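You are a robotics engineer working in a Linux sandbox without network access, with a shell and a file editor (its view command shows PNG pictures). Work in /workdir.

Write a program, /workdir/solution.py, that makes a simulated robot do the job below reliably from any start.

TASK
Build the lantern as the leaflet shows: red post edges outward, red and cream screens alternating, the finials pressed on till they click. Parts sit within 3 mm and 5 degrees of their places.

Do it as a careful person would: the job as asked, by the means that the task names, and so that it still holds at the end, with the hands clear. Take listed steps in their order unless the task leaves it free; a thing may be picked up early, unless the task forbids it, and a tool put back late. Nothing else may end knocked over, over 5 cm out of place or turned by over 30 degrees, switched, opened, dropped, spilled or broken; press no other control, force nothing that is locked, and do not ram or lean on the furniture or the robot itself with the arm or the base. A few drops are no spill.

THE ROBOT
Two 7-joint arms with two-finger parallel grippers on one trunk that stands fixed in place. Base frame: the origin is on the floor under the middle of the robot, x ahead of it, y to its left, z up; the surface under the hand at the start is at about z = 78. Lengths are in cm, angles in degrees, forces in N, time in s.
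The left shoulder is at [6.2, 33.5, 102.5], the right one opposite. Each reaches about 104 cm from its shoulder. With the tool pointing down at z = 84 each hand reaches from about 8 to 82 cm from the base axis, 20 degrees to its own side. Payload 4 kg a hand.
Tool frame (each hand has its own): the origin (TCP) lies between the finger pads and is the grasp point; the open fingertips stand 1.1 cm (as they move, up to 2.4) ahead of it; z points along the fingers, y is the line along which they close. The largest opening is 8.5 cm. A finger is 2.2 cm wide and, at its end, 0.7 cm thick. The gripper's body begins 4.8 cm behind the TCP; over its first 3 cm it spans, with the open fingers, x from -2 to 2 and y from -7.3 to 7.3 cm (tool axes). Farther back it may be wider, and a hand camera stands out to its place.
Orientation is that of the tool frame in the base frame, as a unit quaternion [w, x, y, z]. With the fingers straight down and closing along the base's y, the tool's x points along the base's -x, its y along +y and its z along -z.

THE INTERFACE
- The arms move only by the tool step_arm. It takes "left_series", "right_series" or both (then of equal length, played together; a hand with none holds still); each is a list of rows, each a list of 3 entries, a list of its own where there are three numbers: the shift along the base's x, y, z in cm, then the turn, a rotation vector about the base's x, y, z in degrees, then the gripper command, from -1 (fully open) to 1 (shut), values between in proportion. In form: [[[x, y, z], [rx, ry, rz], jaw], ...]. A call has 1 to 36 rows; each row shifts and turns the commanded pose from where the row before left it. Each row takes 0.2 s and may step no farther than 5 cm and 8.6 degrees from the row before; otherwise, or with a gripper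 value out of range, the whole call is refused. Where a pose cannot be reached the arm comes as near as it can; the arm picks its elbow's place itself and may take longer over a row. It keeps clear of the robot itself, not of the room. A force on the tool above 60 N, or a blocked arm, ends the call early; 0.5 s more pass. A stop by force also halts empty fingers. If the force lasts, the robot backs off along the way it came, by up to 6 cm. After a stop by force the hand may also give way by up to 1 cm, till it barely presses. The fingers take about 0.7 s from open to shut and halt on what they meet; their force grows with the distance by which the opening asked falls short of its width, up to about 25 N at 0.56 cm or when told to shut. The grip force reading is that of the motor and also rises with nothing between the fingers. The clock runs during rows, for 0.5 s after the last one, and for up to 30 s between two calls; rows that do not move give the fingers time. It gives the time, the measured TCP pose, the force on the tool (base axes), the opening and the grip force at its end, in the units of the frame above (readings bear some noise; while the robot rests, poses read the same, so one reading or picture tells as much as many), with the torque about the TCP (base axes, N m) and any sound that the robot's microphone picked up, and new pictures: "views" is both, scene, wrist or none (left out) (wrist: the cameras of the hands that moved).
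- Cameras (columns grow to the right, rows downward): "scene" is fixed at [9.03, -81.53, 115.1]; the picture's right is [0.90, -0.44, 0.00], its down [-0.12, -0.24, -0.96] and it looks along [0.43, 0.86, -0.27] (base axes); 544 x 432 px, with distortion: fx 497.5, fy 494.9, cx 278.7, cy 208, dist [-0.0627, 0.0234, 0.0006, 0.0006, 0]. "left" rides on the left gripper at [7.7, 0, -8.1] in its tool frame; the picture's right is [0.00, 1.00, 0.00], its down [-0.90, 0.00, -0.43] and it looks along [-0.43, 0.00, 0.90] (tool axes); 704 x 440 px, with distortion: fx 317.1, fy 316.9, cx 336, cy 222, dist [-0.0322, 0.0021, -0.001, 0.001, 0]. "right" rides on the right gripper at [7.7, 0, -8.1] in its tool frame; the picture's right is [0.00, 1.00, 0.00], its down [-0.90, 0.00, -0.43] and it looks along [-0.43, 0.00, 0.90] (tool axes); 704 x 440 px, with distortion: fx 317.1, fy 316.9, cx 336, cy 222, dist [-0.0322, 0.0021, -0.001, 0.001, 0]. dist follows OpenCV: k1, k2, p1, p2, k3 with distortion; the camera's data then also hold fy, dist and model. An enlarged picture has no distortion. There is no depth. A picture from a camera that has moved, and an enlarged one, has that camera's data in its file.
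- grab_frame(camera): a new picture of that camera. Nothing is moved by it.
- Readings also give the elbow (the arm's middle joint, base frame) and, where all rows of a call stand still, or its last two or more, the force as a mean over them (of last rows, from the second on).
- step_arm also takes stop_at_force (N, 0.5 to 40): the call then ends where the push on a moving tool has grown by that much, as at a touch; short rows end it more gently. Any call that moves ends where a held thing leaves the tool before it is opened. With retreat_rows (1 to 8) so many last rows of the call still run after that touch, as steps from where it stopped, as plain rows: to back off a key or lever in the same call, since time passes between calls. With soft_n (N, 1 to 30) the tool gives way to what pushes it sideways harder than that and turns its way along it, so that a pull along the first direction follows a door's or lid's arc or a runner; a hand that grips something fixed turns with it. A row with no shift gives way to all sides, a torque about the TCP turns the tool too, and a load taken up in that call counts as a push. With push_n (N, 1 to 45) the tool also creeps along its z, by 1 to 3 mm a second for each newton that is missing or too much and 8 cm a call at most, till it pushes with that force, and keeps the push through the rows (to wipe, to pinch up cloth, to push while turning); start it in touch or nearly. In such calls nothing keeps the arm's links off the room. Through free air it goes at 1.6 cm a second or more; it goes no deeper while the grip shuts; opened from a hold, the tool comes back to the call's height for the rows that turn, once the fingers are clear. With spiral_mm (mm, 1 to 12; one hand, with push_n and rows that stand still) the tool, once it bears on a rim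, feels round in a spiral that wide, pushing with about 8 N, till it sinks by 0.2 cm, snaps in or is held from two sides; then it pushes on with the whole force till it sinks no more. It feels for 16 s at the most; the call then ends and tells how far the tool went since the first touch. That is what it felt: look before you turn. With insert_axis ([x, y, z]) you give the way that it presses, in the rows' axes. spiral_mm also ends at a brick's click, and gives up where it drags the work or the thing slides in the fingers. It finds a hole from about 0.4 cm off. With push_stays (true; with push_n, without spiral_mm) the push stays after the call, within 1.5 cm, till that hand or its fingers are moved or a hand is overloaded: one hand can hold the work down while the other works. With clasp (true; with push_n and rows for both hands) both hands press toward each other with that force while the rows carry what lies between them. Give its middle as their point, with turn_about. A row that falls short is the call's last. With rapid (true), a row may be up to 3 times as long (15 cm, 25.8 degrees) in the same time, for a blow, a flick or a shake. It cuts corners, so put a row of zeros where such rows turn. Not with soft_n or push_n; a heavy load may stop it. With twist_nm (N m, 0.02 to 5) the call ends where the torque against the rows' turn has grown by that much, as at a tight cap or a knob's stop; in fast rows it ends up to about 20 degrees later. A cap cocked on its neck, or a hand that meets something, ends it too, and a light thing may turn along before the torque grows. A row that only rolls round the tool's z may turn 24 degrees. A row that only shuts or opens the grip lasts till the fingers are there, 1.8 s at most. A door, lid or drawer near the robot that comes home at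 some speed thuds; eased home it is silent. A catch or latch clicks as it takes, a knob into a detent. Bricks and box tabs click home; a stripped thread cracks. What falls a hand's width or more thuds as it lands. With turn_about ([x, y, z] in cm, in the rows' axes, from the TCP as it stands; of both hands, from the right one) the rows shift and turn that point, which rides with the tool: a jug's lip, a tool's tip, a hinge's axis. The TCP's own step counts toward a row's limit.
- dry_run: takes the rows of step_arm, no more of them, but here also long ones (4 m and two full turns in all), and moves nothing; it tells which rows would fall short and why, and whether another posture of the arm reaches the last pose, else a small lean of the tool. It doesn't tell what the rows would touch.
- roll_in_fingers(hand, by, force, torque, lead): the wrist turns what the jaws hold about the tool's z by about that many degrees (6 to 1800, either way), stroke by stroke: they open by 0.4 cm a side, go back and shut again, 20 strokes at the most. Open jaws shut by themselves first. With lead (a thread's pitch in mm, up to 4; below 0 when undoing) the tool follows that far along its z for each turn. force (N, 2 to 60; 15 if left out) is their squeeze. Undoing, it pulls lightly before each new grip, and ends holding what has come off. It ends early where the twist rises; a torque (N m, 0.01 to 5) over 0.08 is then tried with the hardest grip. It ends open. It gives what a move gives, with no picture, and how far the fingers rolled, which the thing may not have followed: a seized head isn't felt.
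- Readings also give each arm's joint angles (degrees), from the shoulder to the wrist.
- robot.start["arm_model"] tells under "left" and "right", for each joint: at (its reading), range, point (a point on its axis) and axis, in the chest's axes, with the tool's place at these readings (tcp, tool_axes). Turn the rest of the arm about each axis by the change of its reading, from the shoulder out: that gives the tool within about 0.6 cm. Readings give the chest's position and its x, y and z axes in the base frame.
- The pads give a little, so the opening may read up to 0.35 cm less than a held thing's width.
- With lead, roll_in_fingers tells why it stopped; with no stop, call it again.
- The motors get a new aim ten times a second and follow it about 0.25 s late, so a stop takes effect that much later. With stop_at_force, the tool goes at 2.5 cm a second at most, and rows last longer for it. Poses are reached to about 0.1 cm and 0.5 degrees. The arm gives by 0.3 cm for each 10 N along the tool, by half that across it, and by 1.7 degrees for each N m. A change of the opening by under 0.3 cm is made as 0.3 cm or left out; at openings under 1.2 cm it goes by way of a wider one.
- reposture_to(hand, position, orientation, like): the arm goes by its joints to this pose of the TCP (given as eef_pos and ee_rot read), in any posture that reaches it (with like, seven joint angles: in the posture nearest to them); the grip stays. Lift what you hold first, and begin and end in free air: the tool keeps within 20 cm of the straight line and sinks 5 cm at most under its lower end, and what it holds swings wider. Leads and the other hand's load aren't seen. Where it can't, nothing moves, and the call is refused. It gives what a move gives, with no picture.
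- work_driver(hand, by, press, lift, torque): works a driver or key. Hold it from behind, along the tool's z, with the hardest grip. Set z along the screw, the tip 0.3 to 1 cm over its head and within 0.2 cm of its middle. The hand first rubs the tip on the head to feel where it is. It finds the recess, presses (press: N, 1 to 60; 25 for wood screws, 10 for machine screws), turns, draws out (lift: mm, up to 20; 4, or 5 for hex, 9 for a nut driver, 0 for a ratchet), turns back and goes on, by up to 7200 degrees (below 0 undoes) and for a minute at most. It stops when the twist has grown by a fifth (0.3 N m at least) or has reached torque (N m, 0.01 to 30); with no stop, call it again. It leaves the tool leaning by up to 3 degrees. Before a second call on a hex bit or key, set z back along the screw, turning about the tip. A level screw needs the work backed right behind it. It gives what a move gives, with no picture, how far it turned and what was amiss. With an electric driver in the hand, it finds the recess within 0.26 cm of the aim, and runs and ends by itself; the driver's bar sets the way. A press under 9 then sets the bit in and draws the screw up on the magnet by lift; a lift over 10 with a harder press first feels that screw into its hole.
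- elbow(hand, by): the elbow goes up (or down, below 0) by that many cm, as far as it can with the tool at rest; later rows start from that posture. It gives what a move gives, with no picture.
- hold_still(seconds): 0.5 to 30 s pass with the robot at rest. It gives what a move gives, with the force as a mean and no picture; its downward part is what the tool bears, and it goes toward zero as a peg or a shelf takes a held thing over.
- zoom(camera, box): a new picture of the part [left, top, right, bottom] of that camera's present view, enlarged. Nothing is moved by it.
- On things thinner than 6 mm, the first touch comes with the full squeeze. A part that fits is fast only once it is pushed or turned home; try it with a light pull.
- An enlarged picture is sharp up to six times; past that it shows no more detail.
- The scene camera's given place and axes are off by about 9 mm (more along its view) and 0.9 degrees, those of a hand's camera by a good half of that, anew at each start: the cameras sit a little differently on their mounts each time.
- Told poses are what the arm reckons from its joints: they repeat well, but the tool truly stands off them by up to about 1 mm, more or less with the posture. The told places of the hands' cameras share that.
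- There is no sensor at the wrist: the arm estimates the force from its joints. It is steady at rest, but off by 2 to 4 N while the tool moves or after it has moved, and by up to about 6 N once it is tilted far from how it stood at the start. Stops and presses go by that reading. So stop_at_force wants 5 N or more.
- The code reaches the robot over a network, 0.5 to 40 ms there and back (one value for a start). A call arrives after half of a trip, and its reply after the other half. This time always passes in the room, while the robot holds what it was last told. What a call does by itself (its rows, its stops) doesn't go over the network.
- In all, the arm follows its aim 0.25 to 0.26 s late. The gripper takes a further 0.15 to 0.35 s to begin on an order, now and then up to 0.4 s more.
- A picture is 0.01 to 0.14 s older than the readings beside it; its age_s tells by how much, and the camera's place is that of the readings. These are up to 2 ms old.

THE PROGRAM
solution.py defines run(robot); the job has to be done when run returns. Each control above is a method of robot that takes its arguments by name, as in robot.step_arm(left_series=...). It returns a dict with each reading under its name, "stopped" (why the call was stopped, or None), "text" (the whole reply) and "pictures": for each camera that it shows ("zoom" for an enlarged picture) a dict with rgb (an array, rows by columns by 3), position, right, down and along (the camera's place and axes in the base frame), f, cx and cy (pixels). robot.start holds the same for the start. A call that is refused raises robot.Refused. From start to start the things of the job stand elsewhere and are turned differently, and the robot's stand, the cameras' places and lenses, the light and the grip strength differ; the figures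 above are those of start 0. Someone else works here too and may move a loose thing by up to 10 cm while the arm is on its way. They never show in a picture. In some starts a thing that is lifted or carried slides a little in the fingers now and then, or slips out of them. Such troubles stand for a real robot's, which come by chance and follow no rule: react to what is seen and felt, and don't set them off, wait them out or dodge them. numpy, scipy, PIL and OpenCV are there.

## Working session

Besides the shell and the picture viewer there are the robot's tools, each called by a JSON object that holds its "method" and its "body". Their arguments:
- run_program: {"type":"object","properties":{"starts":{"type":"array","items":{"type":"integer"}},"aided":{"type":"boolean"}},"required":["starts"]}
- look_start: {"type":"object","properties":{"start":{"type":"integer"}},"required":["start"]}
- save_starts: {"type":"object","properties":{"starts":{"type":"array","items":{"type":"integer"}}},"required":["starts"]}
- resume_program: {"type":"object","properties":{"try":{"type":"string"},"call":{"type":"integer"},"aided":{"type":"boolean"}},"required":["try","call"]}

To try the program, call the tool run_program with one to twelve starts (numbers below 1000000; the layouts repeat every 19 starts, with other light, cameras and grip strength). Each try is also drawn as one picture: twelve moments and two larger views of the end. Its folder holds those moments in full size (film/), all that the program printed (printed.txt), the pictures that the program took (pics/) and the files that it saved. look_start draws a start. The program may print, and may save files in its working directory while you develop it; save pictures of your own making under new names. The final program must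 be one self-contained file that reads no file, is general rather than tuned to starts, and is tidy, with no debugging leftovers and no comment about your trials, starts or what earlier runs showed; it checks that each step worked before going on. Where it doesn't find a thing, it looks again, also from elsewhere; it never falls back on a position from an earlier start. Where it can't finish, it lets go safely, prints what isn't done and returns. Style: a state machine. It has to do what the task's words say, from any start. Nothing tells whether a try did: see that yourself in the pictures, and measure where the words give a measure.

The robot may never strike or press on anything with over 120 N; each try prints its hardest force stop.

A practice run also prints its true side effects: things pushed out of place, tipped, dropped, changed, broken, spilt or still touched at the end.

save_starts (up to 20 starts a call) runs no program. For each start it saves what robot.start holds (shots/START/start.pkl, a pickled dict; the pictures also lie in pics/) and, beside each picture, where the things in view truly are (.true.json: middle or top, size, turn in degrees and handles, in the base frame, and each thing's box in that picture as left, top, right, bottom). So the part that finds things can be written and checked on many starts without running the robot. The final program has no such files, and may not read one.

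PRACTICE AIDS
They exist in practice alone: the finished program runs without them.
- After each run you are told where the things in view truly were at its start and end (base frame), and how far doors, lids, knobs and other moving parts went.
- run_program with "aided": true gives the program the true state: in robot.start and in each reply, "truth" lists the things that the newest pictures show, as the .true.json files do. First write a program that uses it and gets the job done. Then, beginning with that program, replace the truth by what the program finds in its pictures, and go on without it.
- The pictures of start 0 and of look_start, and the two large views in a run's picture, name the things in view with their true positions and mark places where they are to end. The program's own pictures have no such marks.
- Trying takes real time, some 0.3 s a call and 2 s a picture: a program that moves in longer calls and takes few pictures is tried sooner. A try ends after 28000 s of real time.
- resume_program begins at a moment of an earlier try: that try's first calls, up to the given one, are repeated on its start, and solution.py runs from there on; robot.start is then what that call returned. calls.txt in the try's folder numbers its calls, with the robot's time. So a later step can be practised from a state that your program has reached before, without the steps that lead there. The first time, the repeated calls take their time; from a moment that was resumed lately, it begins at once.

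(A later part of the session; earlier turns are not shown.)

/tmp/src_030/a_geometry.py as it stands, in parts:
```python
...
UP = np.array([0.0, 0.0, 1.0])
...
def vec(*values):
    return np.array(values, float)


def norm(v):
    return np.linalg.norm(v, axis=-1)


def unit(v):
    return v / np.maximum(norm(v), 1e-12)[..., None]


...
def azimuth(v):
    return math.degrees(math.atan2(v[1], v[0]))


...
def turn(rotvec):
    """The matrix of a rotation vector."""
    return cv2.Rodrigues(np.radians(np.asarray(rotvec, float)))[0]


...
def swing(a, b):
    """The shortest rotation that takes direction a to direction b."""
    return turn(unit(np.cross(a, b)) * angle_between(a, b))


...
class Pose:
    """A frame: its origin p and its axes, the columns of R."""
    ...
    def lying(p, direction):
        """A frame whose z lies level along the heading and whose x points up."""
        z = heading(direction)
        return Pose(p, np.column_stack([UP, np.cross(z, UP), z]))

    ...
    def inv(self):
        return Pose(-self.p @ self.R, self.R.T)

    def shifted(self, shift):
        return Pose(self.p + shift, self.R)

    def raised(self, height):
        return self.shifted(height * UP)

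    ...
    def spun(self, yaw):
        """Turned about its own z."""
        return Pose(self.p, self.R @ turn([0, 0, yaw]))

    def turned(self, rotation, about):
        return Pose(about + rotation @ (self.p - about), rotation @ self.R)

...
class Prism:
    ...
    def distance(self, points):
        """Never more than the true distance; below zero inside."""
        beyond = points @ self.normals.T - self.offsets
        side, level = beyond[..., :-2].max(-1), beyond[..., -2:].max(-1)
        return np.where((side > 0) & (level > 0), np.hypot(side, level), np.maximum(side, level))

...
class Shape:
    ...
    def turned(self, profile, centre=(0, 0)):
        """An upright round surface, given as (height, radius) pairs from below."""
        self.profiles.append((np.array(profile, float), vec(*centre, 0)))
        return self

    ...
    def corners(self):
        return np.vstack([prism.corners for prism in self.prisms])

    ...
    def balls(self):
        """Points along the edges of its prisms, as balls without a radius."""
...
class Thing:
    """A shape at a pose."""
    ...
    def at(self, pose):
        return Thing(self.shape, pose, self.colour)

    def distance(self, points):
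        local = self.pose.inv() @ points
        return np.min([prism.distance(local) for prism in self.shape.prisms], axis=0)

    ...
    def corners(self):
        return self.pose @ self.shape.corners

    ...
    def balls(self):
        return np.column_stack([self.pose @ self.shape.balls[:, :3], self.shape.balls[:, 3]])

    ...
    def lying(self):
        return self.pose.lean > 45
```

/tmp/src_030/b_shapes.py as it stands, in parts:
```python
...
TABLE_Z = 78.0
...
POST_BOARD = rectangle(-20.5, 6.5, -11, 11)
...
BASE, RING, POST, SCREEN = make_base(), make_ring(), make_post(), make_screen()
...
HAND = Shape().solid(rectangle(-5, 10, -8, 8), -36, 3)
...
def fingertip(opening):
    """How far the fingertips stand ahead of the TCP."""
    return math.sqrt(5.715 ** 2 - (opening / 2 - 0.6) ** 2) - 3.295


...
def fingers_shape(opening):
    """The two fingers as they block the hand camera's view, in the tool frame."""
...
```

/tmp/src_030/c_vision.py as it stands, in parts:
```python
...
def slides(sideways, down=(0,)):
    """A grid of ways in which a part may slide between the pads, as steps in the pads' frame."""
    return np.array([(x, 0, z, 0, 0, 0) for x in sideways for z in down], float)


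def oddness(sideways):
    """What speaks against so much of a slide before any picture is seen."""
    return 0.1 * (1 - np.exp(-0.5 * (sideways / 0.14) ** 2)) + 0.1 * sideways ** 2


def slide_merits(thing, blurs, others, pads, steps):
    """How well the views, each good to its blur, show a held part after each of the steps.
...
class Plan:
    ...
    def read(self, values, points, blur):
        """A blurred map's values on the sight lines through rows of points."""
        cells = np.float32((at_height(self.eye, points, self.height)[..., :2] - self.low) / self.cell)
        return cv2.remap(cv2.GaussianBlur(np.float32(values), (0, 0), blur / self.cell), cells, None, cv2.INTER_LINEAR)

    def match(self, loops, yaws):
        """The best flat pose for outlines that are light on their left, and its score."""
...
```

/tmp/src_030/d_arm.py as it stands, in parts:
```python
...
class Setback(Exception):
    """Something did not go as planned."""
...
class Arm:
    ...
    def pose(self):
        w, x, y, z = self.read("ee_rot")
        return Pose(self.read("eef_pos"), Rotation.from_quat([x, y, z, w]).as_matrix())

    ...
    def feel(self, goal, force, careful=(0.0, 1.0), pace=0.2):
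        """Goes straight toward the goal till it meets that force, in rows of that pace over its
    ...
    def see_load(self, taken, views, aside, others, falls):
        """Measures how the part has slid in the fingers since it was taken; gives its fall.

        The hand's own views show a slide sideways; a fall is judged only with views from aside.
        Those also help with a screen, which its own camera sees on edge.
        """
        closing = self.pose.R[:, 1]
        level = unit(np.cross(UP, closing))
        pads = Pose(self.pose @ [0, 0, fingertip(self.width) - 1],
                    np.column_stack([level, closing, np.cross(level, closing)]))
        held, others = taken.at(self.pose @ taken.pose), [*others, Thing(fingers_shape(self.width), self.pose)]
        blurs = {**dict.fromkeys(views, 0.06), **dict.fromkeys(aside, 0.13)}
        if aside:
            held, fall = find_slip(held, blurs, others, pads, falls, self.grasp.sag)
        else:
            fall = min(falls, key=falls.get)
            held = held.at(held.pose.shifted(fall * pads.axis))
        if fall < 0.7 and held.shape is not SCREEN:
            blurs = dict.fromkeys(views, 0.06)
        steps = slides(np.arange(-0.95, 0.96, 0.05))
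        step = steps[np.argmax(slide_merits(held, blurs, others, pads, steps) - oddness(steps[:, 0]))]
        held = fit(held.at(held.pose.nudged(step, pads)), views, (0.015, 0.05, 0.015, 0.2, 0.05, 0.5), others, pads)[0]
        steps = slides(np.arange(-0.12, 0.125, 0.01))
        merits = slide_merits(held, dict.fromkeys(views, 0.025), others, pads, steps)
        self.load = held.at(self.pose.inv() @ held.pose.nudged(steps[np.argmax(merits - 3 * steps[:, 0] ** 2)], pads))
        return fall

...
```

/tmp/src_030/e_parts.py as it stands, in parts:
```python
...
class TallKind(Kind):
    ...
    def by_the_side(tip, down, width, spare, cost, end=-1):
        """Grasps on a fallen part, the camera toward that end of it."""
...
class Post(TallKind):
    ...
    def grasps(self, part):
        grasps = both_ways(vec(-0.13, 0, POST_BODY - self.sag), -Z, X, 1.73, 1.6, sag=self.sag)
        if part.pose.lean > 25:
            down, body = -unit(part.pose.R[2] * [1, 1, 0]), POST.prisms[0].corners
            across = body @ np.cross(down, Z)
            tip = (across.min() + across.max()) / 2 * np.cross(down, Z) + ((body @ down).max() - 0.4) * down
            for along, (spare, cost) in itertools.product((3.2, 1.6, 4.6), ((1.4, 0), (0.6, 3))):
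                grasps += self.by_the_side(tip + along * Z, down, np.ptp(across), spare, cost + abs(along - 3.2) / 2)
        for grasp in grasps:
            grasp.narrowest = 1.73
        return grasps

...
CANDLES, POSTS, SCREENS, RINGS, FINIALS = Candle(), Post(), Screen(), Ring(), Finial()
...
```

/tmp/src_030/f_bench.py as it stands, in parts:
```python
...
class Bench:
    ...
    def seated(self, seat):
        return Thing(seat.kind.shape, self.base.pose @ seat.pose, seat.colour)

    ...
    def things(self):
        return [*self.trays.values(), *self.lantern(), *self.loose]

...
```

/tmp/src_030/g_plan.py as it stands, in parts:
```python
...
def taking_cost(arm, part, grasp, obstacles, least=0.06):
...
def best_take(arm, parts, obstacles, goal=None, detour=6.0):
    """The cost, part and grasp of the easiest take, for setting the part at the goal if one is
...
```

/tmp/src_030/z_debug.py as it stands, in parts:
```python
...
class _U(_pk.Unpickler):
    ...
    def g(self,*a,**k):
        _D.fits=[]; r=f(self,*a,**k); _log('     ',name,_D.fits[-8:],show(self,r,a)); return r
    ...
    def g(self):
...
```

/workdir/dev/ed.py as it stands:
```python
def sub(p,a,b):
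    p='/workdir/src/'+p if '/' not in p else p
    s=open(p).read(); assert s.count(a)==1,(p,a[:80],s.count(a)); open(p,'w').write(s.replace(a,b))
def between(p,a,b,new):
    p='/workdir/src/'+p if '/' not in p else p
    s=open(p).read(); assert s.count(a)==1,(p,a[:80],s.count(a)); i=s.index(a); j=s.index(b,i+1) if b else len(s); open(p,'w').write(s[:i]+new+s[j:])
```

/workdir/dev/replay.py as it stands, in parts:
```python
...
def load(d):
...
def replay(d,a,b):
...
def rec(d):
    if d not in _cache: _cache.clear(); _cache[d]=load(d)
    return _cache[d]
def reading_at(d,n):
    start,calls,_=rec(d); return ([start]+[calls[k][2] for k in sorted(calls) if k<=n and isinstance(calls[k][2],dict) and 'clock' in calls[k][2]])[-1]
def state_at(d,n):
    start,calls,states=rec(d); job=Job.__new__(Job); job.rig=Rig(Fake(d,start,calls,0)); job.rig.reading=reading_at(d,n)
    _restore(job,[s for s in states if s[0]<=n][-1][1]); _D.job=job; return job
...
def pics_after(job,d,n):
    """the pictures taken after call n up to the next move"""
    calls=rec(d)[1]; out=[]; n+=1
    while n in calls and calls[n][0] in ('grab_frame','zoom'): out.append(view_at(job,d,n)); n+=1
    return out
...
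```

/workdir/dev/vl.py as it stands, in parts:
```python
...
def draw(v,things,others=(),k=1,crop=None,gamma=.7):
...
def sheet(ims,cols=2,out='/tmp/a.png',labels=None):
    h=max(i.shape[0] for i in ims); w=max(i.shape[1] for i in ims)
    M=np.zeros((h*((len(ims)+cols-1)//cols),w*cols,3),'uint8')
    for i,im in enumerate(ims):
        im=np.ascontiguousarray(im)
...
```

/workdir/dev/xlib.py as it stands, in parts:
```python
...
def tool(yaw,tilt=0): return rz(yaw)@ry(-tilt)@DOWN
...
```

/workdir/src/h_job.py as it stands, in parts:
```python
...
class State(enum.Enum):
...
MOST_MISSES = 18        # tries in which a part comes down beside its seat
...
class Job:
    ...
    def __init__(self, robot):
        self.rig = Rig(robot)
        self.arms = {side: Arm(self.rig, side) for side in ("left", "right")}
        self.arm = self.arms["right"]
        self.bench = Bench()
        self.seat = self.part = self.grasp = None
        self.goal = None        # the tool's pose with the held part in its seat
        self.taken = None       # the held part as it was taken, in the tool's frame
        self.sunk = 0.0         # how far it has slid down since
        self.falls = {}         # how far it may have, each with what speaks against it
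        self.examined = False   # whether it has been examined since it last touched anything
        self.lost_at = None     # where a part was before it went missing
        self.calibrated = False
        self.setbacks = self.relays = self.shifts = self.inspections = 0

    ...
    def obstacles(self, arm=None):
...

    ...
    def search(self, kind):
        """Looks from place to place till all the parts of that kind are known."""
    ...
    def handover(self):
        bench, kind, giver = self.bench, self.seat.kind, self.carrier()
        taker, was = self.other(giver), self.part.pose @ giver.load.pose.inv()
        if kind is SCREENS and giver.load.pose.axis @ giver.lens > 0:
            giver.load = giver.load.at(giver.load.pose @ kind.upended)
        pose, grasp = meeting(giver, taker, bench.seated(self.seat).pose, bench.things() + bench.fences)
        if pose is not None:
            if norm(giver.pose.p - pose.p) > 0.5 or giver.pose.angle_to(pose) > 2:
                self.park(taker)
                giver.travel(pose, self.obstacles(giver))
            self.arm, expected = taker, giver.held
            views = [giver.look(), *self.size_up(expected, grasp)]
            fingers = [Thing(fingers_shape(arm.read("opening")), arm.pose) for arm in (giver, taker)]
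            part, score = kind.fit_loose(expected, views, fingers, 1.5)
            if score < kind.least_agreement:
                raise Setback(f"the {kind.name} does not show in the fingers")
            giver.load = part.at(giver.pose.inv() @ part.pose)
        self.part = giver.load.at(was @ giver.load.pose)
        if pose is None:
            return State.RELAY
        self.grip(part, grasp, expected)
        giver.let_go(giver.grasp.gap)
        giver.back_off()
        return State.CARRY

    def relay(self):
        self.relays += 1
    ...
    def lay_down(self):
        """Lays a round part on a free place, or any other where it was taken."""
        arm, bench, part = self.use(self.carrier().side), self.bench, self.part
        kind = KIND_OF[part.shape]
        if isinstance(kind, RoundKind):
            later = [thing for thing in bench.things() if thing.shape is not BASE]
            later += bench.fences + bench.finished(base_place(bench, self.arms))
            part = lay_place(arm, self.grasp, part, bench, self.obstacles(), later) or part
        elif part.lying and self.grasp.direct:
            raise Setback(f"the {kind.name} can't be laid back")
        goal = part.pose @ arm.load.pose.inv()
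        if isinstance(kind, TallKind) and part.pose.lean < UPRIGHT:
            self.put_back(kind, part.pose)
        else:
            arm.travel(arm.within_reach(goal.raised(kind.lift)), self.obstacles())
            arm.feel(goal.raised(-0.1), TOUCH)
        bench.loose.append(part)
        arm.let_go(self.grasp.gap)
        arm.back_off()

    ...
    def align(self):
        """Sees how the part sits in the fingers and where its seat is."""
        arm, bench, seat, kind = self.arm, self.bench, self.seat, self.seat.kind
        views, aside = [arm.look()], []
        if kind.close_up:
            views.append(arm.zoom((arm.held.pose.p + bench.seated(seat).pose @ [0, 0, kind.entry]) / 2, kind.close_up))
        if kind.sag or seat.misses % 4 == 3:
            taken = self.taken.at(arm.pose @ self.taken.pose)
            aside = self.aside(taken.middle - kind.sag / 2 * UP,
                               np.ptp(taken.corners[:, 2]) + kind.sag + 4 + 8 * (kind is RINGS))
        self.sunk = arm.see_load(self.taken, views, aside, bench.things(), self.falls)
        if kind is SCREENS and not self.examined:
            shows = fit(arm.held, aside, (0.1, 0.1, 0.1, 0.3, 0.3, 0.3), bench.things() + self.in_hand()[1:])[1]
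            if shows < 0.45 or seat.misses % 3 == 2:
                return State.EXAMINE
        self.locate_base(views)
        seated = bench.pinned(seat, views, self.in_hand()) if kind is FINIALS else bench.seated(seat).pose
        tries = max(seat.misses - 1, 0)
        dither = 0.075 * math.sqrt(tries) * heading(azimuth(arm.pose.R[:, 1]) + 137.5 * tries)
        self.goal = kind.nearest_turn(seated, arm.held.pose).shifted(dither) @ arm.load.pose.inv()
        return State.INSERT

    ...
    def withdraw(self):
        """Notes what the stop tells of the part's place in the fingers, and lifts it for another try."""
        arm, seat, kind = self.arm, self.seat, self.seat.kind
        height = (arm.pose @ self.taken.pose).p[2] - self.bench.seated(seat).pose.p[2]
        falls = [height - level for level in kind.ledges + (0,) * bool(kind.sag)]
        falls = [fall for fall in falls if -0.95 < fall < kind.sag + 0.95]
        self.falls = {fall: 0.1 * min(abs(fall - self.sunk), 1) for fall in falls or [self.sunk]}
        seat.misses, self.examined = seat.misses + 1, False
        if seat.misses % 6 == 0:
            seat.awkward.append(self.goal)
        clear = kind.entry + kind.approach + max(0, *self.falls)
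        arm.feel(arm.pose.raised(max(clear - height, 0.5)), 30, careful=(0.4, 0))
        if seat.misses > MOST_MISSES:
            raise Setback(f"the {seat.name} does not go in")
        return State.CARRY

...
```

```bash
cd /workdir
sed -n '1,31p;75,129p' src/g_plan.py; grep -n "def calibrate" -A24 src/f_bench.py; grep -n "def refit_base" -A14 src/f_bench.py; grep -n "def gauge" -A26 src/d_arm.py; grep -n "^class Seat" -A12 src/f_bench.py; grep -n "^def fit" -A6 src/c_vision.py
```

```text
# ------------------------------------------------------------------------- choosing poses

BARRED = 100.0          # the cost of what cannot be done
LAY_PLACES = [(x, y) for x in (-18, -14.5, -11) for y in (-8.3, -5.2, 14.5)] + [(-14.5, 1), (-14.5, 6), (-6, 15)]


def effort(arm, *series):
    """For each index, the cost of the hardest of the series' poses."""
    strain = np.max([arm.strain(poses) for poses in series], axis=0)
    return strain ** 2 + BARRED * (strain > 1)


def crowding(gaps, least, ample):
    return 2 * ramp(gaps, ample, least) + BARRED * (gaps < least)


def vantage(arm, point, distance, obstacles, tilts=(-25, -12), yaws=range(0, 360, 20)):
    """An easy pose from which the camera shows the point and what lies round it."""
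    poses = [arm.within_reach(arm.facing(point, distance, yaw, tilt)) for yaw in yaws for tilt in tilts]
    costs = effort(arm, poses) + crowding(clearance(arm.balls(), poses, obstacles), 1.0, 3.0)
    around = patch(point, 6, point[2] + 2)
    costs += [arm.pose.angle_to(pose) / 150 + 2 * (1 - arm.sees(pose, around, [])) for pose in poses]
    return poses[costs.argmin()] if costs.min() < BARRED else None


def lookout(arm, place, obstacles):
    """A pose beside the lantern from which the camera sees it nearly from the side."""
    poses = [arm.facing(place + 11 * UP, distance, -yaw * arm.sign, tilt)
             for distance, yaw, tilt in itertools.product((43, 47, 39), (75, 85, 65, 95, 50), (40, 30))]
    costs = effort(arm, poses) + crowding(clearance(arm.balls(OPEN), poses, obstacles), 1.0, 3.0)
    return poses[np.argmin(costs + np.linspace(0, 0.3, len(poses)))]
def meeting(giver, taker, goal, obstacles):
    """Where the giver should hold out its part, and the grasp in which the taker can set it at the goal."""
    choices = itertools.product((98, 104, 110), (36, 44, 52), (-14, 0, 14), (-30, 0, 30), (45, 30, 60))
    poses = [Pose([x, y, z], tool_axes(yaw - 90 * giver.sign, tilt)) for z, x, y, yaw, tilt in choices]
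    parts = [giver.load.at(pose @ giver.load.pose) for pose in poses]
    costs = effort(giver, poses) + crowding(clearance(giver.balls(), poses, obstacles), 2.0, 4.0)
    costs += np.linspace(0, 0.3, len(poses))
    best = (BARRED, None, None)
    for grasp in KIND_OF[giver.load.shape].grasps(giver.load.at(goal))[:2]:
        picks = [part.pose @ grasp.tool for part in parts]
        both = costs + effort(taker, picks, [pick.backed(STAND_OFF) for pick in picks])
        both += placings(taker, KIND_OF[giver.load.shape], goal, grasp.tool.inv(), grasp.gap, obstacles)[1].min()
        for k in np.argsort(both)[:12]:
            cost = both[k] + taking_cost(taker, parts[k], grasp, obstacles + giver.bulk(poses[k]), least=0.4)
            best = (cost, poses[k], grasp) if cost < best[0] else best
    return best[1:]


def lay_place(arm, grasp, was, bench, obstacles, later):
    """Where to put the round part in the hand down, so that it is easy to take among the later obstacles."""
    kind, lying, best = KIND_OF[was.shape], was.lying, (BARRED, None)
    for place, direction in itertools.product(LAY_PLACES, range(0, 360, 45)):
        centre = bench.trays["left"].pose @ [*place, 0]
        centre[2] = bench.floor_at(centre) + (kind.radius if lying else kind.waist)
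        part = kind.resting(centre, direction if lying else None)
        part = part if lying else part.at(part.pose.spun(direction))
        if norm(part.middle - was.middle) < 2 or clearance(part.balls, [Pose(0.5 * UP)], [*obstacles, *later])[0] < 0.4:
            continue
        cost = taking_cost(arm, part, grasp, obstacles)
        if cost < best[0]:
            cost += min(taking_cost(arm, part, each, later) for each in kind.grasps(part) if each.direct)
        if cost < best[0]:
            best = (cost, part)
    return best[1]


def base_place(bench, arms):
    """The nearest pose of the base in which both arms reach all of the lantern."""
    def overreach(point):
        return max(norm((point - arms[side].shoulder)[:2]) - most for side, most in (("left", 58.5), ("right", 55.0)))

    base = bench.base
    if overreach(base.pose.p) <= 0:
        return base.pose
    edge = (bench.trays["left"].pose @ [POST_BOARD[0, 0], POST_BOARD[0, 1], 0])[0]
    poses = [base.pose.shifted(vec(x, y, 0)) for x in np.arange(0, -30, -0.5) for y in np.arange(-10, 10.1, 0.5)]
    poses = [pose for pose in poses if overreach(pose.p) < -1.2 and pose.p[0] > edge + 2]
    for pose in sorted(poses, key=lambda pose: norm(pose.p - base.pose.p)):
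        rims = np.array([each @ BASE.balls[:, :3] for each in [base.pose, *leg(base.pose, pose)]])
        room = np.min([tray.distance(rims).min(1) for tray in bench.trays.values()], axis=0)
        if room.min() >= min(room[0], 1.0):
            return pose
    return base.pose


107:    def calibrate(self, arm, kind, views):
108-        """Measures the arm's camera on its fingers and its tray, then notes what the tray holds."""
109-        racked = self.parts(kind)
110-        if len(views) < 3:
111-            raise Setback(f"the {arm.side} camera can't be brought round its tray")
112-        arm.gauge(views, rough=True)
113-        for _ in range(2):
114-            arm.mount = mount_by_target(self.trays[arm.side], views, self.loose, arm.mount)
115-            arm.gauge(views)
116-            self.spot_tray(arm.side, views)
117-        if kind is SCREENS:
118-            self.spot_ring(views)
119-        tray = self.trays[arm.side]
120-        bare = tray.pose @ np.vstack([patch(place, 2, BOARD) for place in BARE_WOOD[arm.side]])
121-        arm.wood = np.median(np.vstack([view.colours(bare, self.loose) for view in views]), axis=0)
122-        self.loose = [part for part in self.loose if part not in racked]
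123-        self.spot_racked(kind, views)
124-        if self.lacks(kind) > 3:
125-            raise Setback(f"the {arm.side} camera's pictures do not agree with its tray")
126-
127-    def spot_tray(self, side, views):
128-        shape, board = TRAYS[side]
129-        tray = find_flat(shape, [board], TABLE_Z + BOARD, BOARD, TRAY_YAWS, views, self.loose)
130-        found = tray is not None and norm(tray.pose.p - self.trays.get(side, tray).pose.p) < 12
131-        if found:
269:    def refit_base(self, views, others=(), least=0.5):
270-        """Fits the lantern as it stands; tells whether it was about where it was thought to be."""
271-        frame, others = self.frame(), [*others, *self.loose]
272-        found, score = fit(frame, views, (0.15, 0.15, 0.04, 0.05, 0.05, 0.8), others)
273-        if score < 0.62:
274-            fits = [Fit(frame.at(frame.pose.spun(yaw)), views, (0.5, 0.5, 0.04, 0.05, 0.05, 1.5), others)
275-                    for yaw in (0, -3, 3)]
276-            moved, better = best_fit(fits, 2)
277-            found, score = (moved, better) if better > score + 0.03 else (found, score)
278-        if score > least:
279-            self.set_base(found.pose)
280-        return score > least
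281-
282-    def spot_base(self, view, others=()):
283-        """Finds the base afresh, with whatever stands on it."""
352:    def gauge(self, views, rough=False):
353-        """Corrects the camera's place on the hand by how the open pads show in the views."""
354-        mount = mount_by_pads(views, Pose() if rough else self.mount, rough)
355-        if mount is None:
356-            raise Setback(f"the {self.side} camera does not show its fingers clearly")
357-        self.mount = mount
358-        for view in views:
359-            view.remount(mount)
360-
361-    def zoom(self, point, size):
362-        """An enlarged picture, size cm high, round the point."""
363-        moved = self.latest is None or norm(self.latest.tool.p - self.pose.p) > 0.1
364-        whole = self.look() if moved or self.latest.tool.angle_to(self.pose) > 0.3 else self.latest
365-        high = np.clip(size * whole.scale(point), whole.size[1] / 6, whole.size[1])
366-        half = whole.size * high / whole.size[1] / 2
367-        centre = np.clip(whole.project(point), half, whole.size - half)
368-        left, top, right, bottom = box = [int(value) for value in np.r_[centre - half, centre + half]]
369-        picture = self.rig.call("zoom", camera=self.side, box=box)["pictures"]["zoom"]
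370-        return self.view_of({**picture, "rgb": exposed_like(picture["rgb"], whole.rgb[top:bottom, left:right])})
371-
372-    def see_load(self, taken, views, aside, others, falls):
373-        """Measures how the part has slid in the fingers since it was taken; gives its fall.
374-
375-        The hand's own views show a slide sideways; a fall is judged only with views from aside.
376-        Those also help with a screen, which its own camera sees on edge.
377-        """
378-        closing = self.pose.R[:, 1]
210:def fit(thing, views, slack, others=(), frame=None):
211-    return best_fit([Fit(thing, views, slack, others, frame)])
212-
213-
214-def slides(sideways, down=(0,)):
215-    """A grid of ways in which a part may slide between the pads, as steps in the pads' frame."""
216-    return np.array([(x, 0, z, 0, 0, 0) for x in sideways for z in down], float)
```

```bash
cd /workdir && sed -n 1,75p runs/031_start105/log.txt | grep -E "==|grab|step r|repo" | cut -c1-110 | sed -n 1,32p; python3 - <<'E'
import glob,re,numpy as np
# base error as seen while placing, by arm
for f in sorted(glob.glob('runs/02[79]_start*/log.txt')+glob.glob('runs/031_start*/log.txt')):
    e={'post':[],'screen':[]}; cur=None; held=None
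    for l in open(f):
        m=re.match(r'== (\w+) #\d+ t\d+ real\d+ (.*?)@',l)
        if m: cur=(m.group(1),m.group(2).split()[-1])
        m=re.search(r'ERR\[([^\]]*)\]',l)
        if m and cur and cur[0]=='ALIGN' and cur[1] in e:
            v=np.array(m.group(1).split(),float)[:2]
            if 'see_load' in l: held=v
            elif 'refit_base' in l and held is not None: e[cur[1]].append(np.hypot(*(held-v))); held=None
    s=int(f.split('start')[1].split('/')[0])
    print('%d(L%d) p%.2f s%.2f'%(s,s%19,np.median(e['post']),np.median(e['screen']) if e['screen'] else -1),end=' | ')
E
```

```text
== SURVEY #0 t0 real0  
  #2 t2 step r 6  [42.86, -20.5, 111.27] F [-2.0, -0.2, 1.8] o 8.52 
  #3 grab_frame
  #6 grab_frame
== CALIBRATE #6 t5 real11  
  #10 t10 step r 6  [52.26, -27.49, 103.47] F [0.3, -0.4, -0.4] o 8.52 
  #11 grab_frame
  #13 t13 step r 14  [62.47, -27.4, 103.51] F [0.6, 0.3, 0.4] o 8.52 
  #14 grab_frame
  #16 t17 step r 14  [62.62, -37.7, 103.53] F [0.9, 0.8, 0.1] o 8.52 
  #17 grab_frame
  #19 t20 step r 14  [52.39, -37.8, 103.55] F [-0.7, 1.3, 0.7] o 8.52 
  #20 grab_frame
  #22 t36 step r 7  [39.01, -41.02, 110.49] F [-0.1, 0.3, 0.3] o 8.52 
  #25 grab_frame
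  #28 grab_frame
  #31 grab_frame
  #34 grab_frame
  #36 t66 step r 8  [42.9, -30.16, 108.34] F [1.6, -0.4, -0.2] o 8.52 
  #39 grab_frame
56(L18) p0.09 s0.14 | 61(L4) p0.05 s0.11 | 62(L5) p0.12 s0.17 | 63(L6) p0.09 s0.09 | 64(L7) p0.06 s0.14 | 65(L8) p0.07 s0.09 | 66(L9) p0.08 s0.13 | 67(L10) p0.09 s0.13 | 68(L11) p0.08 s3.82 | 69(L12) p0.08 s0.20 | 70(L13) p0.09 s0.14 | 71(L14) p0.10 s0.22 | 72(L15) p0.08 s0.07 | 73(L16) p0.05 s0.09 | 74(L17) p0.06 s0.14 | 75(L18) p0.11 s0.07 | 76(L0) p0.07 s0.17 | 77(L1) p0.03 s0.07 | 78(L2) p0.05 s0.12 | 79(L3) p0.05 s0.07 | 80(L4) p0.06 s0.12 | 81(L5) p0.09 s0.07 | 82(L6) p0.06 s0.04 | 83(L7) p0.09 s0.09 | 100(L5) p0.05 s0.13 | 101(L6) p0.08 s-1.00 | 102(L7) p0.04 s0.10 | 103(L8) p0.07 s0.12 | 104(L9) p0.09 s0.06 | 105(L10) p0.07 s-1.00 | 106(L11) p0.09 s0.14 | 107(L12) p0.06 s0.09 | 96(L1) p0.07 s0.07 | 97(L2) p0.12 s0.11 | 98(L3) p0.17 s0.10 | 99(L4) p0.13 s0.05 | 
```

```bash
cd /workdir && cat > /tmp/t31.py <<'E'
import sys; sys.argv=['x']
exec(open('/workdir/dev/replay.py').read())
d='031_start105'
start,calls,states=rec(d)
ims=[];labels=[]
for n in (230,249):
    job=state_at(d,n); vs=pics_after(job,d,n); arm=job.arms['right']; job.rig.reading=reading_at(d,n)
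    held=job.taken.at(arm.pose@job.taken.pose)
    print(n,[(v.side,v.n) for v in vs],held.pose.p,job.taken.pose.p)
    for v in vs[1:]:
        if n==230 or v.side=='right':
            ims.append(draw(v,[held,job.bench.base],[])); labels.append('#%d'%v.n)
            if n==230 and v.side=='right': ims.append(draw(v,[],[])); labels.append('plain')
sheet(ims[:4],2,labels=labels)
E
rm -f /tmp/a.png; python3 /tmp/t31.py; grep -n "def oddness" -A5 src/c_vision.py; sed -n 49,62p src/e_parts.py
```

```text
230 [('right', 231), ('right', 232), ('left', 233), ('left', 234)] [49.65  4.44 87.37] [ 0.   -0.13  9.79]
249 [('right', 250), ('right', 251), ('left', 252)] [49.44  4.26 87.4 ] [ 0.   -0.13  9.79]
219:def oddness(sideways):
220-    """What speaks against so much of a slide before any picture is seen."""
221-    return 0.1 * (1 - np.exp(-0.5 * (sideways / 0.14) ** 2)) + 0.1 * sideways ** 2
222-
223-
224-def slide_merits(thing, blurs, others, pads, steps):
    gate = 4.0              # how far back from a grasp the fingers are clear of it
    height = 0.0
    symmetry = 360          # the least turn about z that changes nothing
    close_up = 6.0          # the size of a close look at it
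    least_agreement = 0.5

    def fit_loose(self, part, views, others, scale=1.0):
        """A loose part's pose, from a guess that is good to some millimetres."""
        raise NotImplementedError

    def grasps(self, part):
        raise NotImplementedError

    def focus(self, part):
```

View /tmp/a.png

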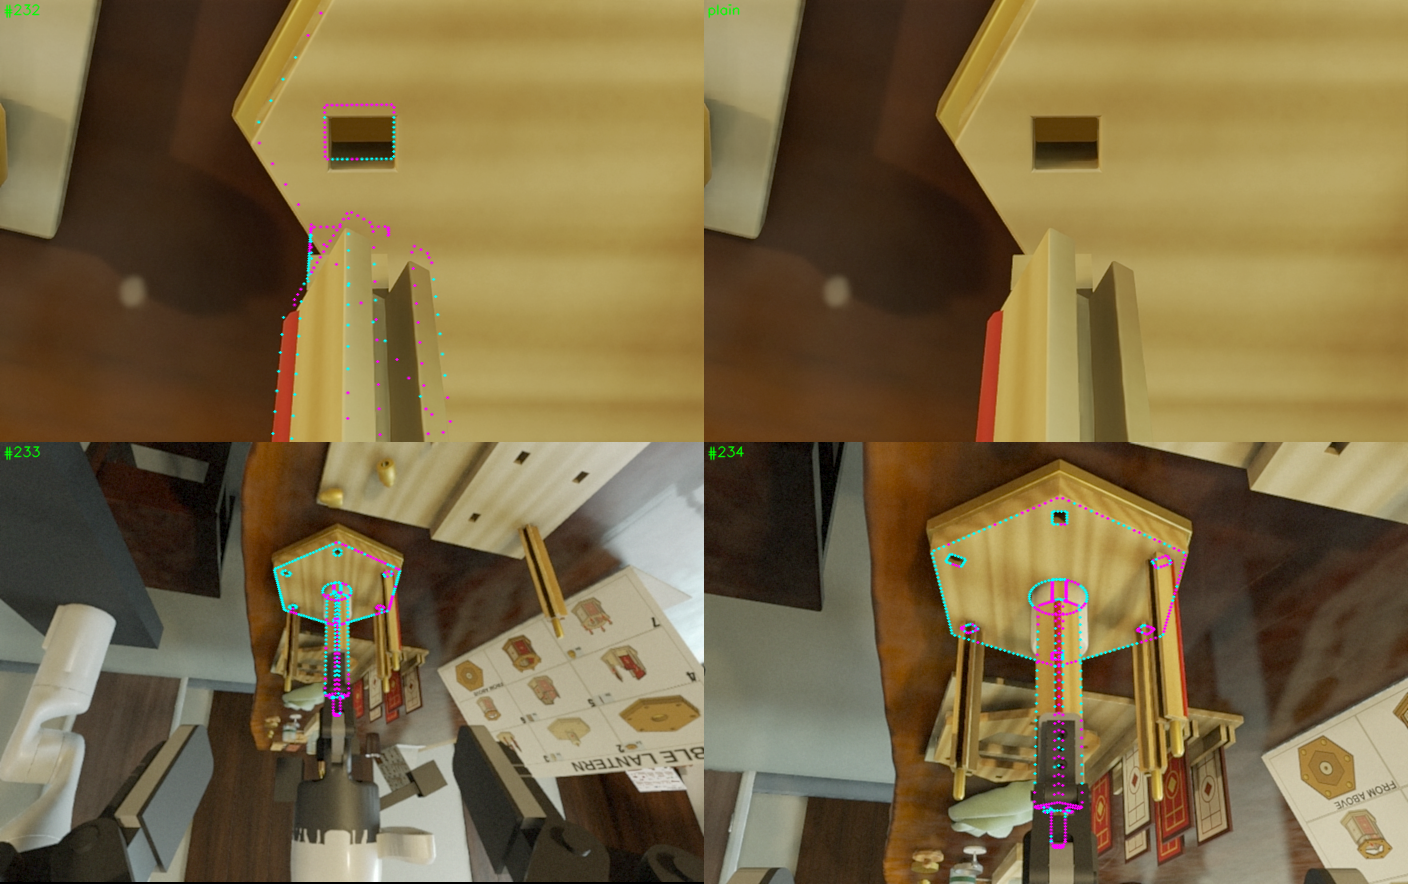

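```bash
cd /workdir && cat > /tmp/t32.py <<'E'
import sys; sys.argv=['x']
exec(open('/workdir/dev/replay.py').read())
d='031_start105'
start,calls,states=rec(d)
import re
ns=[int(m) for m in re.findall(r'== ALIGN #(\d+) t\d+ real\d+ post@120',open('/workdir/runs/%s/log.txt'%d).read())]
steps=slides(np.arange(-0.6,0.61,0.05))
print('      ',' '.join('%3d'%round(100*s) for s in steps[:,0]))
for n in ns[:14]:
    job=state_at(d,n); vs=pics_after(job,d,n); arm=job.arms['right']; job.rig.reading=reading_at(d,n)
    held=job.taken.at(arm.pose@job.taken.pose)
    closing = arm.pose.R[:, 1]; level = unit(np.cross(UP, closing))
    pads = Pose(arm.pose @ [0, 0, fingertip(arm.width) - 1], np.column_stack([level, closing, np.cross(level, closing)]))
    others=[*job.bench.things(),Thing(fingers_shape(arm.width),arm.pose)]
    own=[v for v in vs if v.side=='right']
    m=slide_merits(held,dict.fromkeys(own,0.06),others,pads,steps)
    print(n,'own',' '.join('%3d'%round(100*x) for x in m),level[:2].round(1))
    if n in ns[:2]:
        m=slide_merits(held,dict.fromkeys(vs[-1:],0.13),others,pads,steps)
        print(n,'asi',' '.join('%3d'%round(100*x) for x in m))
E
python3 /tmp/t32.py
```

```text
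       -60 -55 -50 -45 -40 -35 -30 -25 -20 -15 -10  -5   0   5  10  15  20  25  30  35  40  45  50  55  60
230 own  17  19  24  31  34  34  33  31  30  30  28  28  30  38  45  43  41  34  26  22  22  21  20  17  18 [1.  0.2]
230 asi  18  21  23  26  28  29  31  35  39  44  50  53  52  47  40  34  31  30  27  27  26  24  24  22  20
240 own  18  19  24  29  32  30  29  28  28  28  27  27  28  35  44  42  41  36  27  22  21  22  21  19  17 [1.  0.2]
240 asi  21  23  24  24  25  27  32  36  41  46  48  48  44  38  32  28  25  24  22  20  20  20  20  21  21
249 own  21  22  28  32  34  33  33  30  29  28  26  27  29  36  42  40  36  31  24  23  22  22  21  17  15 [1.  0.2]
258 own  16  17  23  29  32  30  32  30  29  26  23  24  26  33  42  42  39  33  25  22  20  20  19  17  16 [1.  0.2]
267 own  23  27  33  35  37  34  34  30  28  27  26  26  30  38  44  40  35  28  21  20  20  21  21  18  16 [1.  0.2]
276 own  20  24  28  31  33  32  32  28  24  22  22  23  28  38  45  41  35  29  22  22  22  20  19  16  16 [1.  0.2]
285 own  21  24  31  35  36  33  34  30  27  25  23  24  28  35  42  42  37  31  23  21  20  21  21  18  17 [1.  0.2]
294 own  25  28  34  36  37  36  36  31  27  24  22  21  23  27  32  35  32  27  20  18  18  19  20  18  16 [1.  0.2]
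303 own  22  23  26  28  32  34  34  29  23  20  20  21  25  30  36  37  35  31  26  22  20  18  17  16  16 [1.  0.2]
312 own  35  34  34  34  37  38  37  33  28  25  24  23  24  26  26  26  27  26  23  21  19  19  20  19  17 [1.  0.2]
321 own  34  33  32  34  37  37  36  31  27  24  23  22  23  24  25  26  28  27  23  22  20  20  20  19  16 [1.  0.2]
330 own  19  18  22  25  28  27  26  21  18  16  16  15  18  21  25  27  27  25  21  19  19  25  30  38  42 [1.  0.2]
379 own  16  15  14  14  15  14  14  14  14  14  15  16  16  16  17  16  16  15  14  14  13  14  17  19  25 [-0.3 -1. ]
389 own   5   5   4   4   4   3   3   3   3   4   4   5   5   6   6   6   5   5   4   4   4   4   6   9  13 [-0.3 -1. ]
```

```bash
cd /workdir; grep -n "def fence_in" -A22 src/f_bench.py; grep -n "def floor_at" -A8 src/f_bench.py; grep -n "misses" src/*.py | cut -c1-150; grep -n "^def swing" -A6 src/a_geometry.py; grep -n "^def clearance" -A12 src/*.py; grep -n "def spun" -A4 src/a_geometry.py; grep -n "def lying\|def middle" -A3 src/a_geometry.py; grep -n "edge" src/g_plan.py
```

```text
87:    def fence_in(self):
88-        """Keeps the hands high beside the trays and behind the base, where other things stand."""
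89-        left, right = self.trays["left"].pose, self.trays["right"].pose
90-        self.fences = [Thing(Shape().solid(rectangle(-25, 40, 21, 60), 0, 11), left),
91-                       Thing(Shape().solid(rectangle(-20, 40, -60, -13), 0, 8), right)]
92-        behind = max(self.base.pose.p[0] + 13, (left @ [7.5, -11, 0])[0])
93-        sides = (right @ [24, 15, 0])[1], (left @ [6.5, -5, 0])[1]
94-        stand = Shape()
95-        for distance, height in ((0, 6), (4, 13), (9, 26)):
96-            stand.solid(rectangle(behind + distance, behind + 35, *sides), 0, height)
97-        self.fences.append(Thing(stand, Pose([0, 0, TABLE_Z])))
98-
99-    def rack(self, kind):
100-        """The parts of that kind, where their tray would hold them."""
101-        return [Thing(kind.shape, self.trays[kind.hand].pose @ place) for place in RACKS[kind]]
102-
103-    def is_new(self, part):
104-        return all(other.shape is not part.shape or norm(other.middle - part.middle) > 1.5
105-                   for other in self.things())
106-
107-    def calibrate(self, arm, kind, views):
108-        """Measures the arm's camera on its fingers and its tray, then notes what the tray holds."""
109-        racked = self.parts(kind)
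70:    def floor_at(self, point):
71-        """The height of the table, tray or base under the point."""
72-        heights = [TABLE_Z]
73-        for thing in [*self.trays.values(), *self.lantern()[:1]]:
74-            local = thing.pose.inv() @ point
75-            heights += [thing.pose.p[2] + prism.high for prism in thing.shape.prisms
76-                        if np.ptp(prism.plan, axis=0).min() > 3
77-                        and prism.distance(np.r_[local[:2], prism.low + 0.1]) < 0]
78-        return max(heights)
src/e_parts.py:380:        self.failures = self.misses = self.relays = 0
src/h_job.py:425:        if kind.sag or seat.misses % 4 == 3:
src/h_job.py:432:            if shows < 0.45 or seat.misses % 3 == 2:
src/h_job.py:436:        tries = max(seat.misses - 1, 0)
src/h_job.py:505:        seat.misses, self.examined = seat.misses + 1, False
src/h_job.py:506:        if seat.misses % 6 == 0:
src/h_job.py:510:        if seat.misses > MOST_MISSES:
src/z_debug.py:75:_wrap(Job,'withdraw',lambda s,r,a:'MISS %d sunk %.2f falls %s'%(s.seat.misses,s.sunk,{round(k,2):round(v,2) for k,v in s.falls.items
64:def swing(a, b):
65-    """The shortest rotation that takes direction a to direction b."""
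66-    return turn(unit(np.cross(a, b)) * angle_between(a, b))
67-
68-
69-def tool_axes(yaw, tilt=0.0):
70-    """Fingers down, closing across the heading yaw, then tipped toward that heading."""
src/b_shapes.py:178:def clearance(balls, poses, obstacles, enough=4.0):
src/b_shapes.py-179-    """For each pose, the least gap between the balls and the obstacles or the table."""
src/b_shapes.py-180-    centres = np.array([pose @ balls[:, :3] for pose in poses])
src/b_shapes.py-181-    radii = np.broadcast_to(balls[:, 3], centres.shape[:2])
src/b_shapes.py-182-    gaps = np.minimum(centres[..., 2] - TABLE_Z - radii, enough)
src/b_shapes.py-183-    for obstacle in obstacles:
src/b_shapes.py-184-        corners = obstacle.corners
src/b_shapes.py-185-        beyond = np.maximum(corners.min(0) - centres, centres - corners.max(0)).max(-1)
src/b_shapes.py-186-        near = beyond - radii < gaps
src/b_shapes.py-187-        if near.any():
src/b_shapes.py-188-            gaps[near] = np.minimum(gaps[near], obstacle.distance(centres[near]) - radii[near])
src/b_shapes.py-189-    return gaps.min(1)
src/b_shapes.py-190-
108:    def spun(self, yaw):
109-        """Turned about its own z."""
110-        return Pose(self.p, self.R @ turn([0, 0, yaw]))
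111-
112-    def turned(self, rotation, about):
86:    def lying(p, direction):
87-        """A frame whose z lies level along the heading and whose x points up."""
88-        z = heading(direction)
89-        return Pose(p, np.column_stack([UP, np.cross(z, UP), z]))
--
302:    def middle(self):
303-        corners = self.shape.corners
304-        return self.pose @ ((corners.min(0) + corners.max(0)) / 2)
305-
--
311:    def lying(self):
312-        return self.pose.lean > 45
313-
314-
119:    edge = (bench.trays["left"].pose @ [POST_BOARD[0, 0], POST_BOARD[0, 1], 0])[0]
121:    poses = [pose for pose in poses if overreach(pose.p) < -1.2 and pose.p[0] > edge + 2]
```

```bash
cd /workdir && python3 - <<'E'
exec(open('/workdir/dev/ed.py').read())
# --- doubt the estimates that have missed
sub('d_arm.py','def see_load(self, taken, views, aside, others, falls):','def see_load(self, taken, views, aside, others, falls, missed):')
sub('d_arm.py','''        Those also help with a screen, which its own camera sees on edge.
''','''        Those also help with a screen, which its own camera sees on edge.  A place of its foot
        that has led to a miss has to show better than the others.
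''')
sub('d_arm.py','''        step = steps[np.argmax(slide_merits(held, blurs, others, pads, steps) - oddness(steps[:, 0]))]
''','''        apart = steps[:, :1] - [(self.pose @ foot - held.pose.p) @ level for foot in missed]
        doubts = oddness(steps[:, 0]) + np.minimum(0.08 * np.exp(-0.5 * (apart / 0.15) ** 2).sum(1), 0.3)
        step = steps[np.argmax(slide_merits(held, blurs, others, pads, steps) - doubts)]
''')
sub('e_parts.py','self.failures = self.misses = self.relays = 0','self.failures = self.relays = 0')
sub('h_job.py','''        self.examined = False   # whether''','''        self.missed = []        # where in the tool's frame its foot was thought to be at each miss
        self.examined = False   # whether''')
sub('h_job.py','''        self.examined = False

    def take(self):''','''        self.missed, self.examined = [], False

    def take(self):''')
sub('h_job.py','if kind.sag or seat.misses % 4 == 3:','if kind.sag or len(self.missed) % 4 == 3:')
sub('h_job.py','bench.things(), self.falls)','bench.things(), self.falls, self.missed)')
sub('h_job.py','shows < 0.45 or seat.misses % 3 == 2','shows < 0.45 or len(self.missed) % 3 == 2')
sub('h_job.py','''        tries = max(seat.misses - 1, 0)
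''','''        tries = max(sum(norm((arm.pose @ foot - arm.held.pose.p)[:2]) < 0.25 for foot in self.missed) - 1, 0)
''')
between('h_job.py','''        self.falls = {fall: 0.1 * min(''','''        return State.CARRY

    def check(self)''','''        falls = [fall for fall in falls if abs(fall - self.sunk) < 0.15] or falls or [self.sunk]
        self.falls = {fall: 0.1 * min(abs(fall - self.sunk), 1) for fall in falls}
        self.missed.append(arm.load.pose.p)
        self.examined = False
        if len(self.missed) % 6 == 0:
            seat.awkward.append(self.goal)
        clear = kind.entry + kind.approach + max(0, *self.falls)
        arm.feel(arm.pose.raised(max(clear - height, 0.5)), 30, careful=(0.4, 0))
        if len(self.missed) > MOST_MISSES:
            raise Setback(f"the {seat.name} does not go in")
''')
sub('z_debug.py','s.seat.misses','len(s.missed)')
# --- a fallen post in a tight place
sub('e_parts.py','''            for along, (spare, cost) in itertools.product((3.2, 1.6, 4.6), ((1.4, 0), (0.6, 3))):
                grasps += self.by_the_side(tip + along * Z, down, np.ptp(across), spare, cost + abs(along - 3.2) / 2)
''','''            places = [(along, -1, abs(along - 3.2) / 2) for along in (3.2, 1.6, 4.6)]
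            places += [(along, end, 12) for along in (6.5, 8.7, 10.9) for end in (-1, 1)]      # only to move it
            for (along, end, cost), (spare, tight) in itertools.product(places, ((1.4, 0), (0.6, 3))):
                grasps += self.by_the_side(tip + along * Z, down, np.ptp(across), spare, cost + tight, end)
''')
sub('g_plan.py','''def base_place(bench, arms):''','''def clear_place(arm, grasp, was, bench, obstacles):
    """The nearest place on the table where the fallen post in the hand is easy to take by its foot."""
    level = was.pose.turned(swing(was.pose.axis, was.pose.axis * [1, 1, 0]), was.middle)
    level = level.raised(TABLE_Z - was.at(level).corners[:, 2].min())
    moves = itertools.product(range(-24, 25, 3), range(-24, 25, 3), range(-90, 91, 30))
    for x, y, yaw in sorted(moves, key=lambda move: norm(move * vec(1, 1, 0.1)))[1:]:
        part = was.at(level.turned(turn([0, 0, yaw]), was.middle).shifted(vec(x, y, 0)))
        on_table = (bench.trays["left"].pose.inv() @ part.corners)[:, 0].min() > POST_BOARD[0, 0] + 2
        if on_table and all(thing.distance(part.balls[:, :3]).min() > 2.2 for thing in obstacles):
            if taking_cost(arm, part, grasp, obstacles) < grasp.cost + 3 and best_take(arm, [part], obstacles)[0] < 3:
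                return part
    return None


def base_place(bench, arms):''')
sub('h_job.py','"""Lays a round part on a free place, or any other where it was taken."""','"""Lays a round part or a fallen post on a free place, any other where it was taken."""')
sub('h_job.py','''        elif part.lying and self.grasp.direct:
''','''        elif kind is POSTS and not self.grasp.direct:
            part = clear_place(arm, self.grasp, part, bench, self.obstacles()) or part
        elif part.lying and self.grasp.direct:
''')
E
awk 'length>120' src/[a-h]*.py; grep -n "def turned" -A4 src/a_geometry.py; grep -n "^POST_BOARD" src/b_shapes.py; grep -nE "^== (CHOOSE|NEXT|RECOVER)" runs/031_start101/log.txt | tail -9 | cut -c1-60
cat > /tmp/t33.py <<'E'
import sys,time; sys.argv=['x']
exec(open('/workdir/dev/replay.py').read())
d='031_start101'; start,calls,states=rec(d)
n=[s[0] for s in states][-3]; job=state_at(d,n); b=job.bench
was=Thing(POST,Pose.lying(vec(50.82,7.15,78.82),-157)); b.loose=[t for t in b.loose if t.shape is not POST]
for roll in (0,60,120,180,270):
    w=was.at(was.pose.spun(roll)); w=w.at(w.pose.raised(TABLE_Z-w.corners[:,2].min()))
    arm=job.arms['left']; obs=[t for t in job.obstacles(arm) if t.shape is not HAND]
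    t=time.time(); c,p,g=best_take(arm,[w],obs,b.seated(b.steps[1][0]).pose); t1=time.time()-t
    print(roll,round(c,1),g and (g.tool.p.round(1),g.cost),round(t1,2))
    if g:
        t=time.time(); q=clear_place(arm,g,w,b,obs); print('   ',q and (q.middle,azimuth(q.pose.axis)),round(time.time()-t,2))
E
python3 /tmp/t33.py
```

```text
112:    def turned(self, rotation, about):
113-        return Pose(about + rotation @ (self.p - about), rotation @ self.R)
114-
115-    def nudged(self, step, frame):
116-        """Moved by three shifts and three turns in the given frame."""
--
201:    def turned(self, profile, centre=(0, 0)):
202-        """An upright round surface, given as (height, radius) pairs from below."""
203-        self.profiles.append((np.array(profile, float), vec(*centre, 0)))
204-        return self
205-
--
253:def turned_contour(profile, eye, step):
254-    """The silhouette of a surface about z: the rim of the union of its cones, as seen."""
255-    forward = unit(vec(0, 0, profile[:, 0].mean()) - eye)
256-    right = unit(np.cross(forward, vec(0.31, 0.53, 0.79)))
257-    screen = np.column_stack([right, np.cross(forward, right)])
21:POST_BOARD = rectangle(-20.5, 6.5, -11, 11)
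506:== NEXT #304 t580 real910 post@120 
507:== CHOOSE #304 t580 real910 post@180 
509:== RECOVER #304 t580 real910 post@180 
510:== NEXT #304 t580 real910 post@180 
511:== CHOOSE #304 t580 real910 post@180 
530:== RECOVER #314 t592 real939 post@180 
531:== NEXT #314 t592 real939 post@180 
532:== CHOOSE #314 t592 real939 post@180 
551:== RECOVER #322 t617 real977 post@180 
0 19.8 (array([ 1.8,  0. , 10.9]), 12.0) 0.32
    (array([33.16, -4.25, 78.84]), -127.00000000000001) 0.19
60 19.7 (array([ 0.7, -1.7, 10.9]), 12.0) 0.32
    (array([33.21, -4.37, 78.95]), -127.00000000000001) 0.17
120 19.7 (array([-1.1, -1.4, 10.9]), 12.0) 0.31
    (array([33.21, -4.37, 79.1 ]), -127.00000000000001) 0.17
180 19.8 (array([-2.1, -0. , 10.9]), 12.0) 0.31
    (array([33.16, -4.25, 78.84]), -127.00000000000001) 0.17
270 18.6 (array([-0.1,  1.6, 10.9]), 12.0) 0.22
    (array([33.1 , -4.12, 79.19]), -127.00000000000001) 0.19
```

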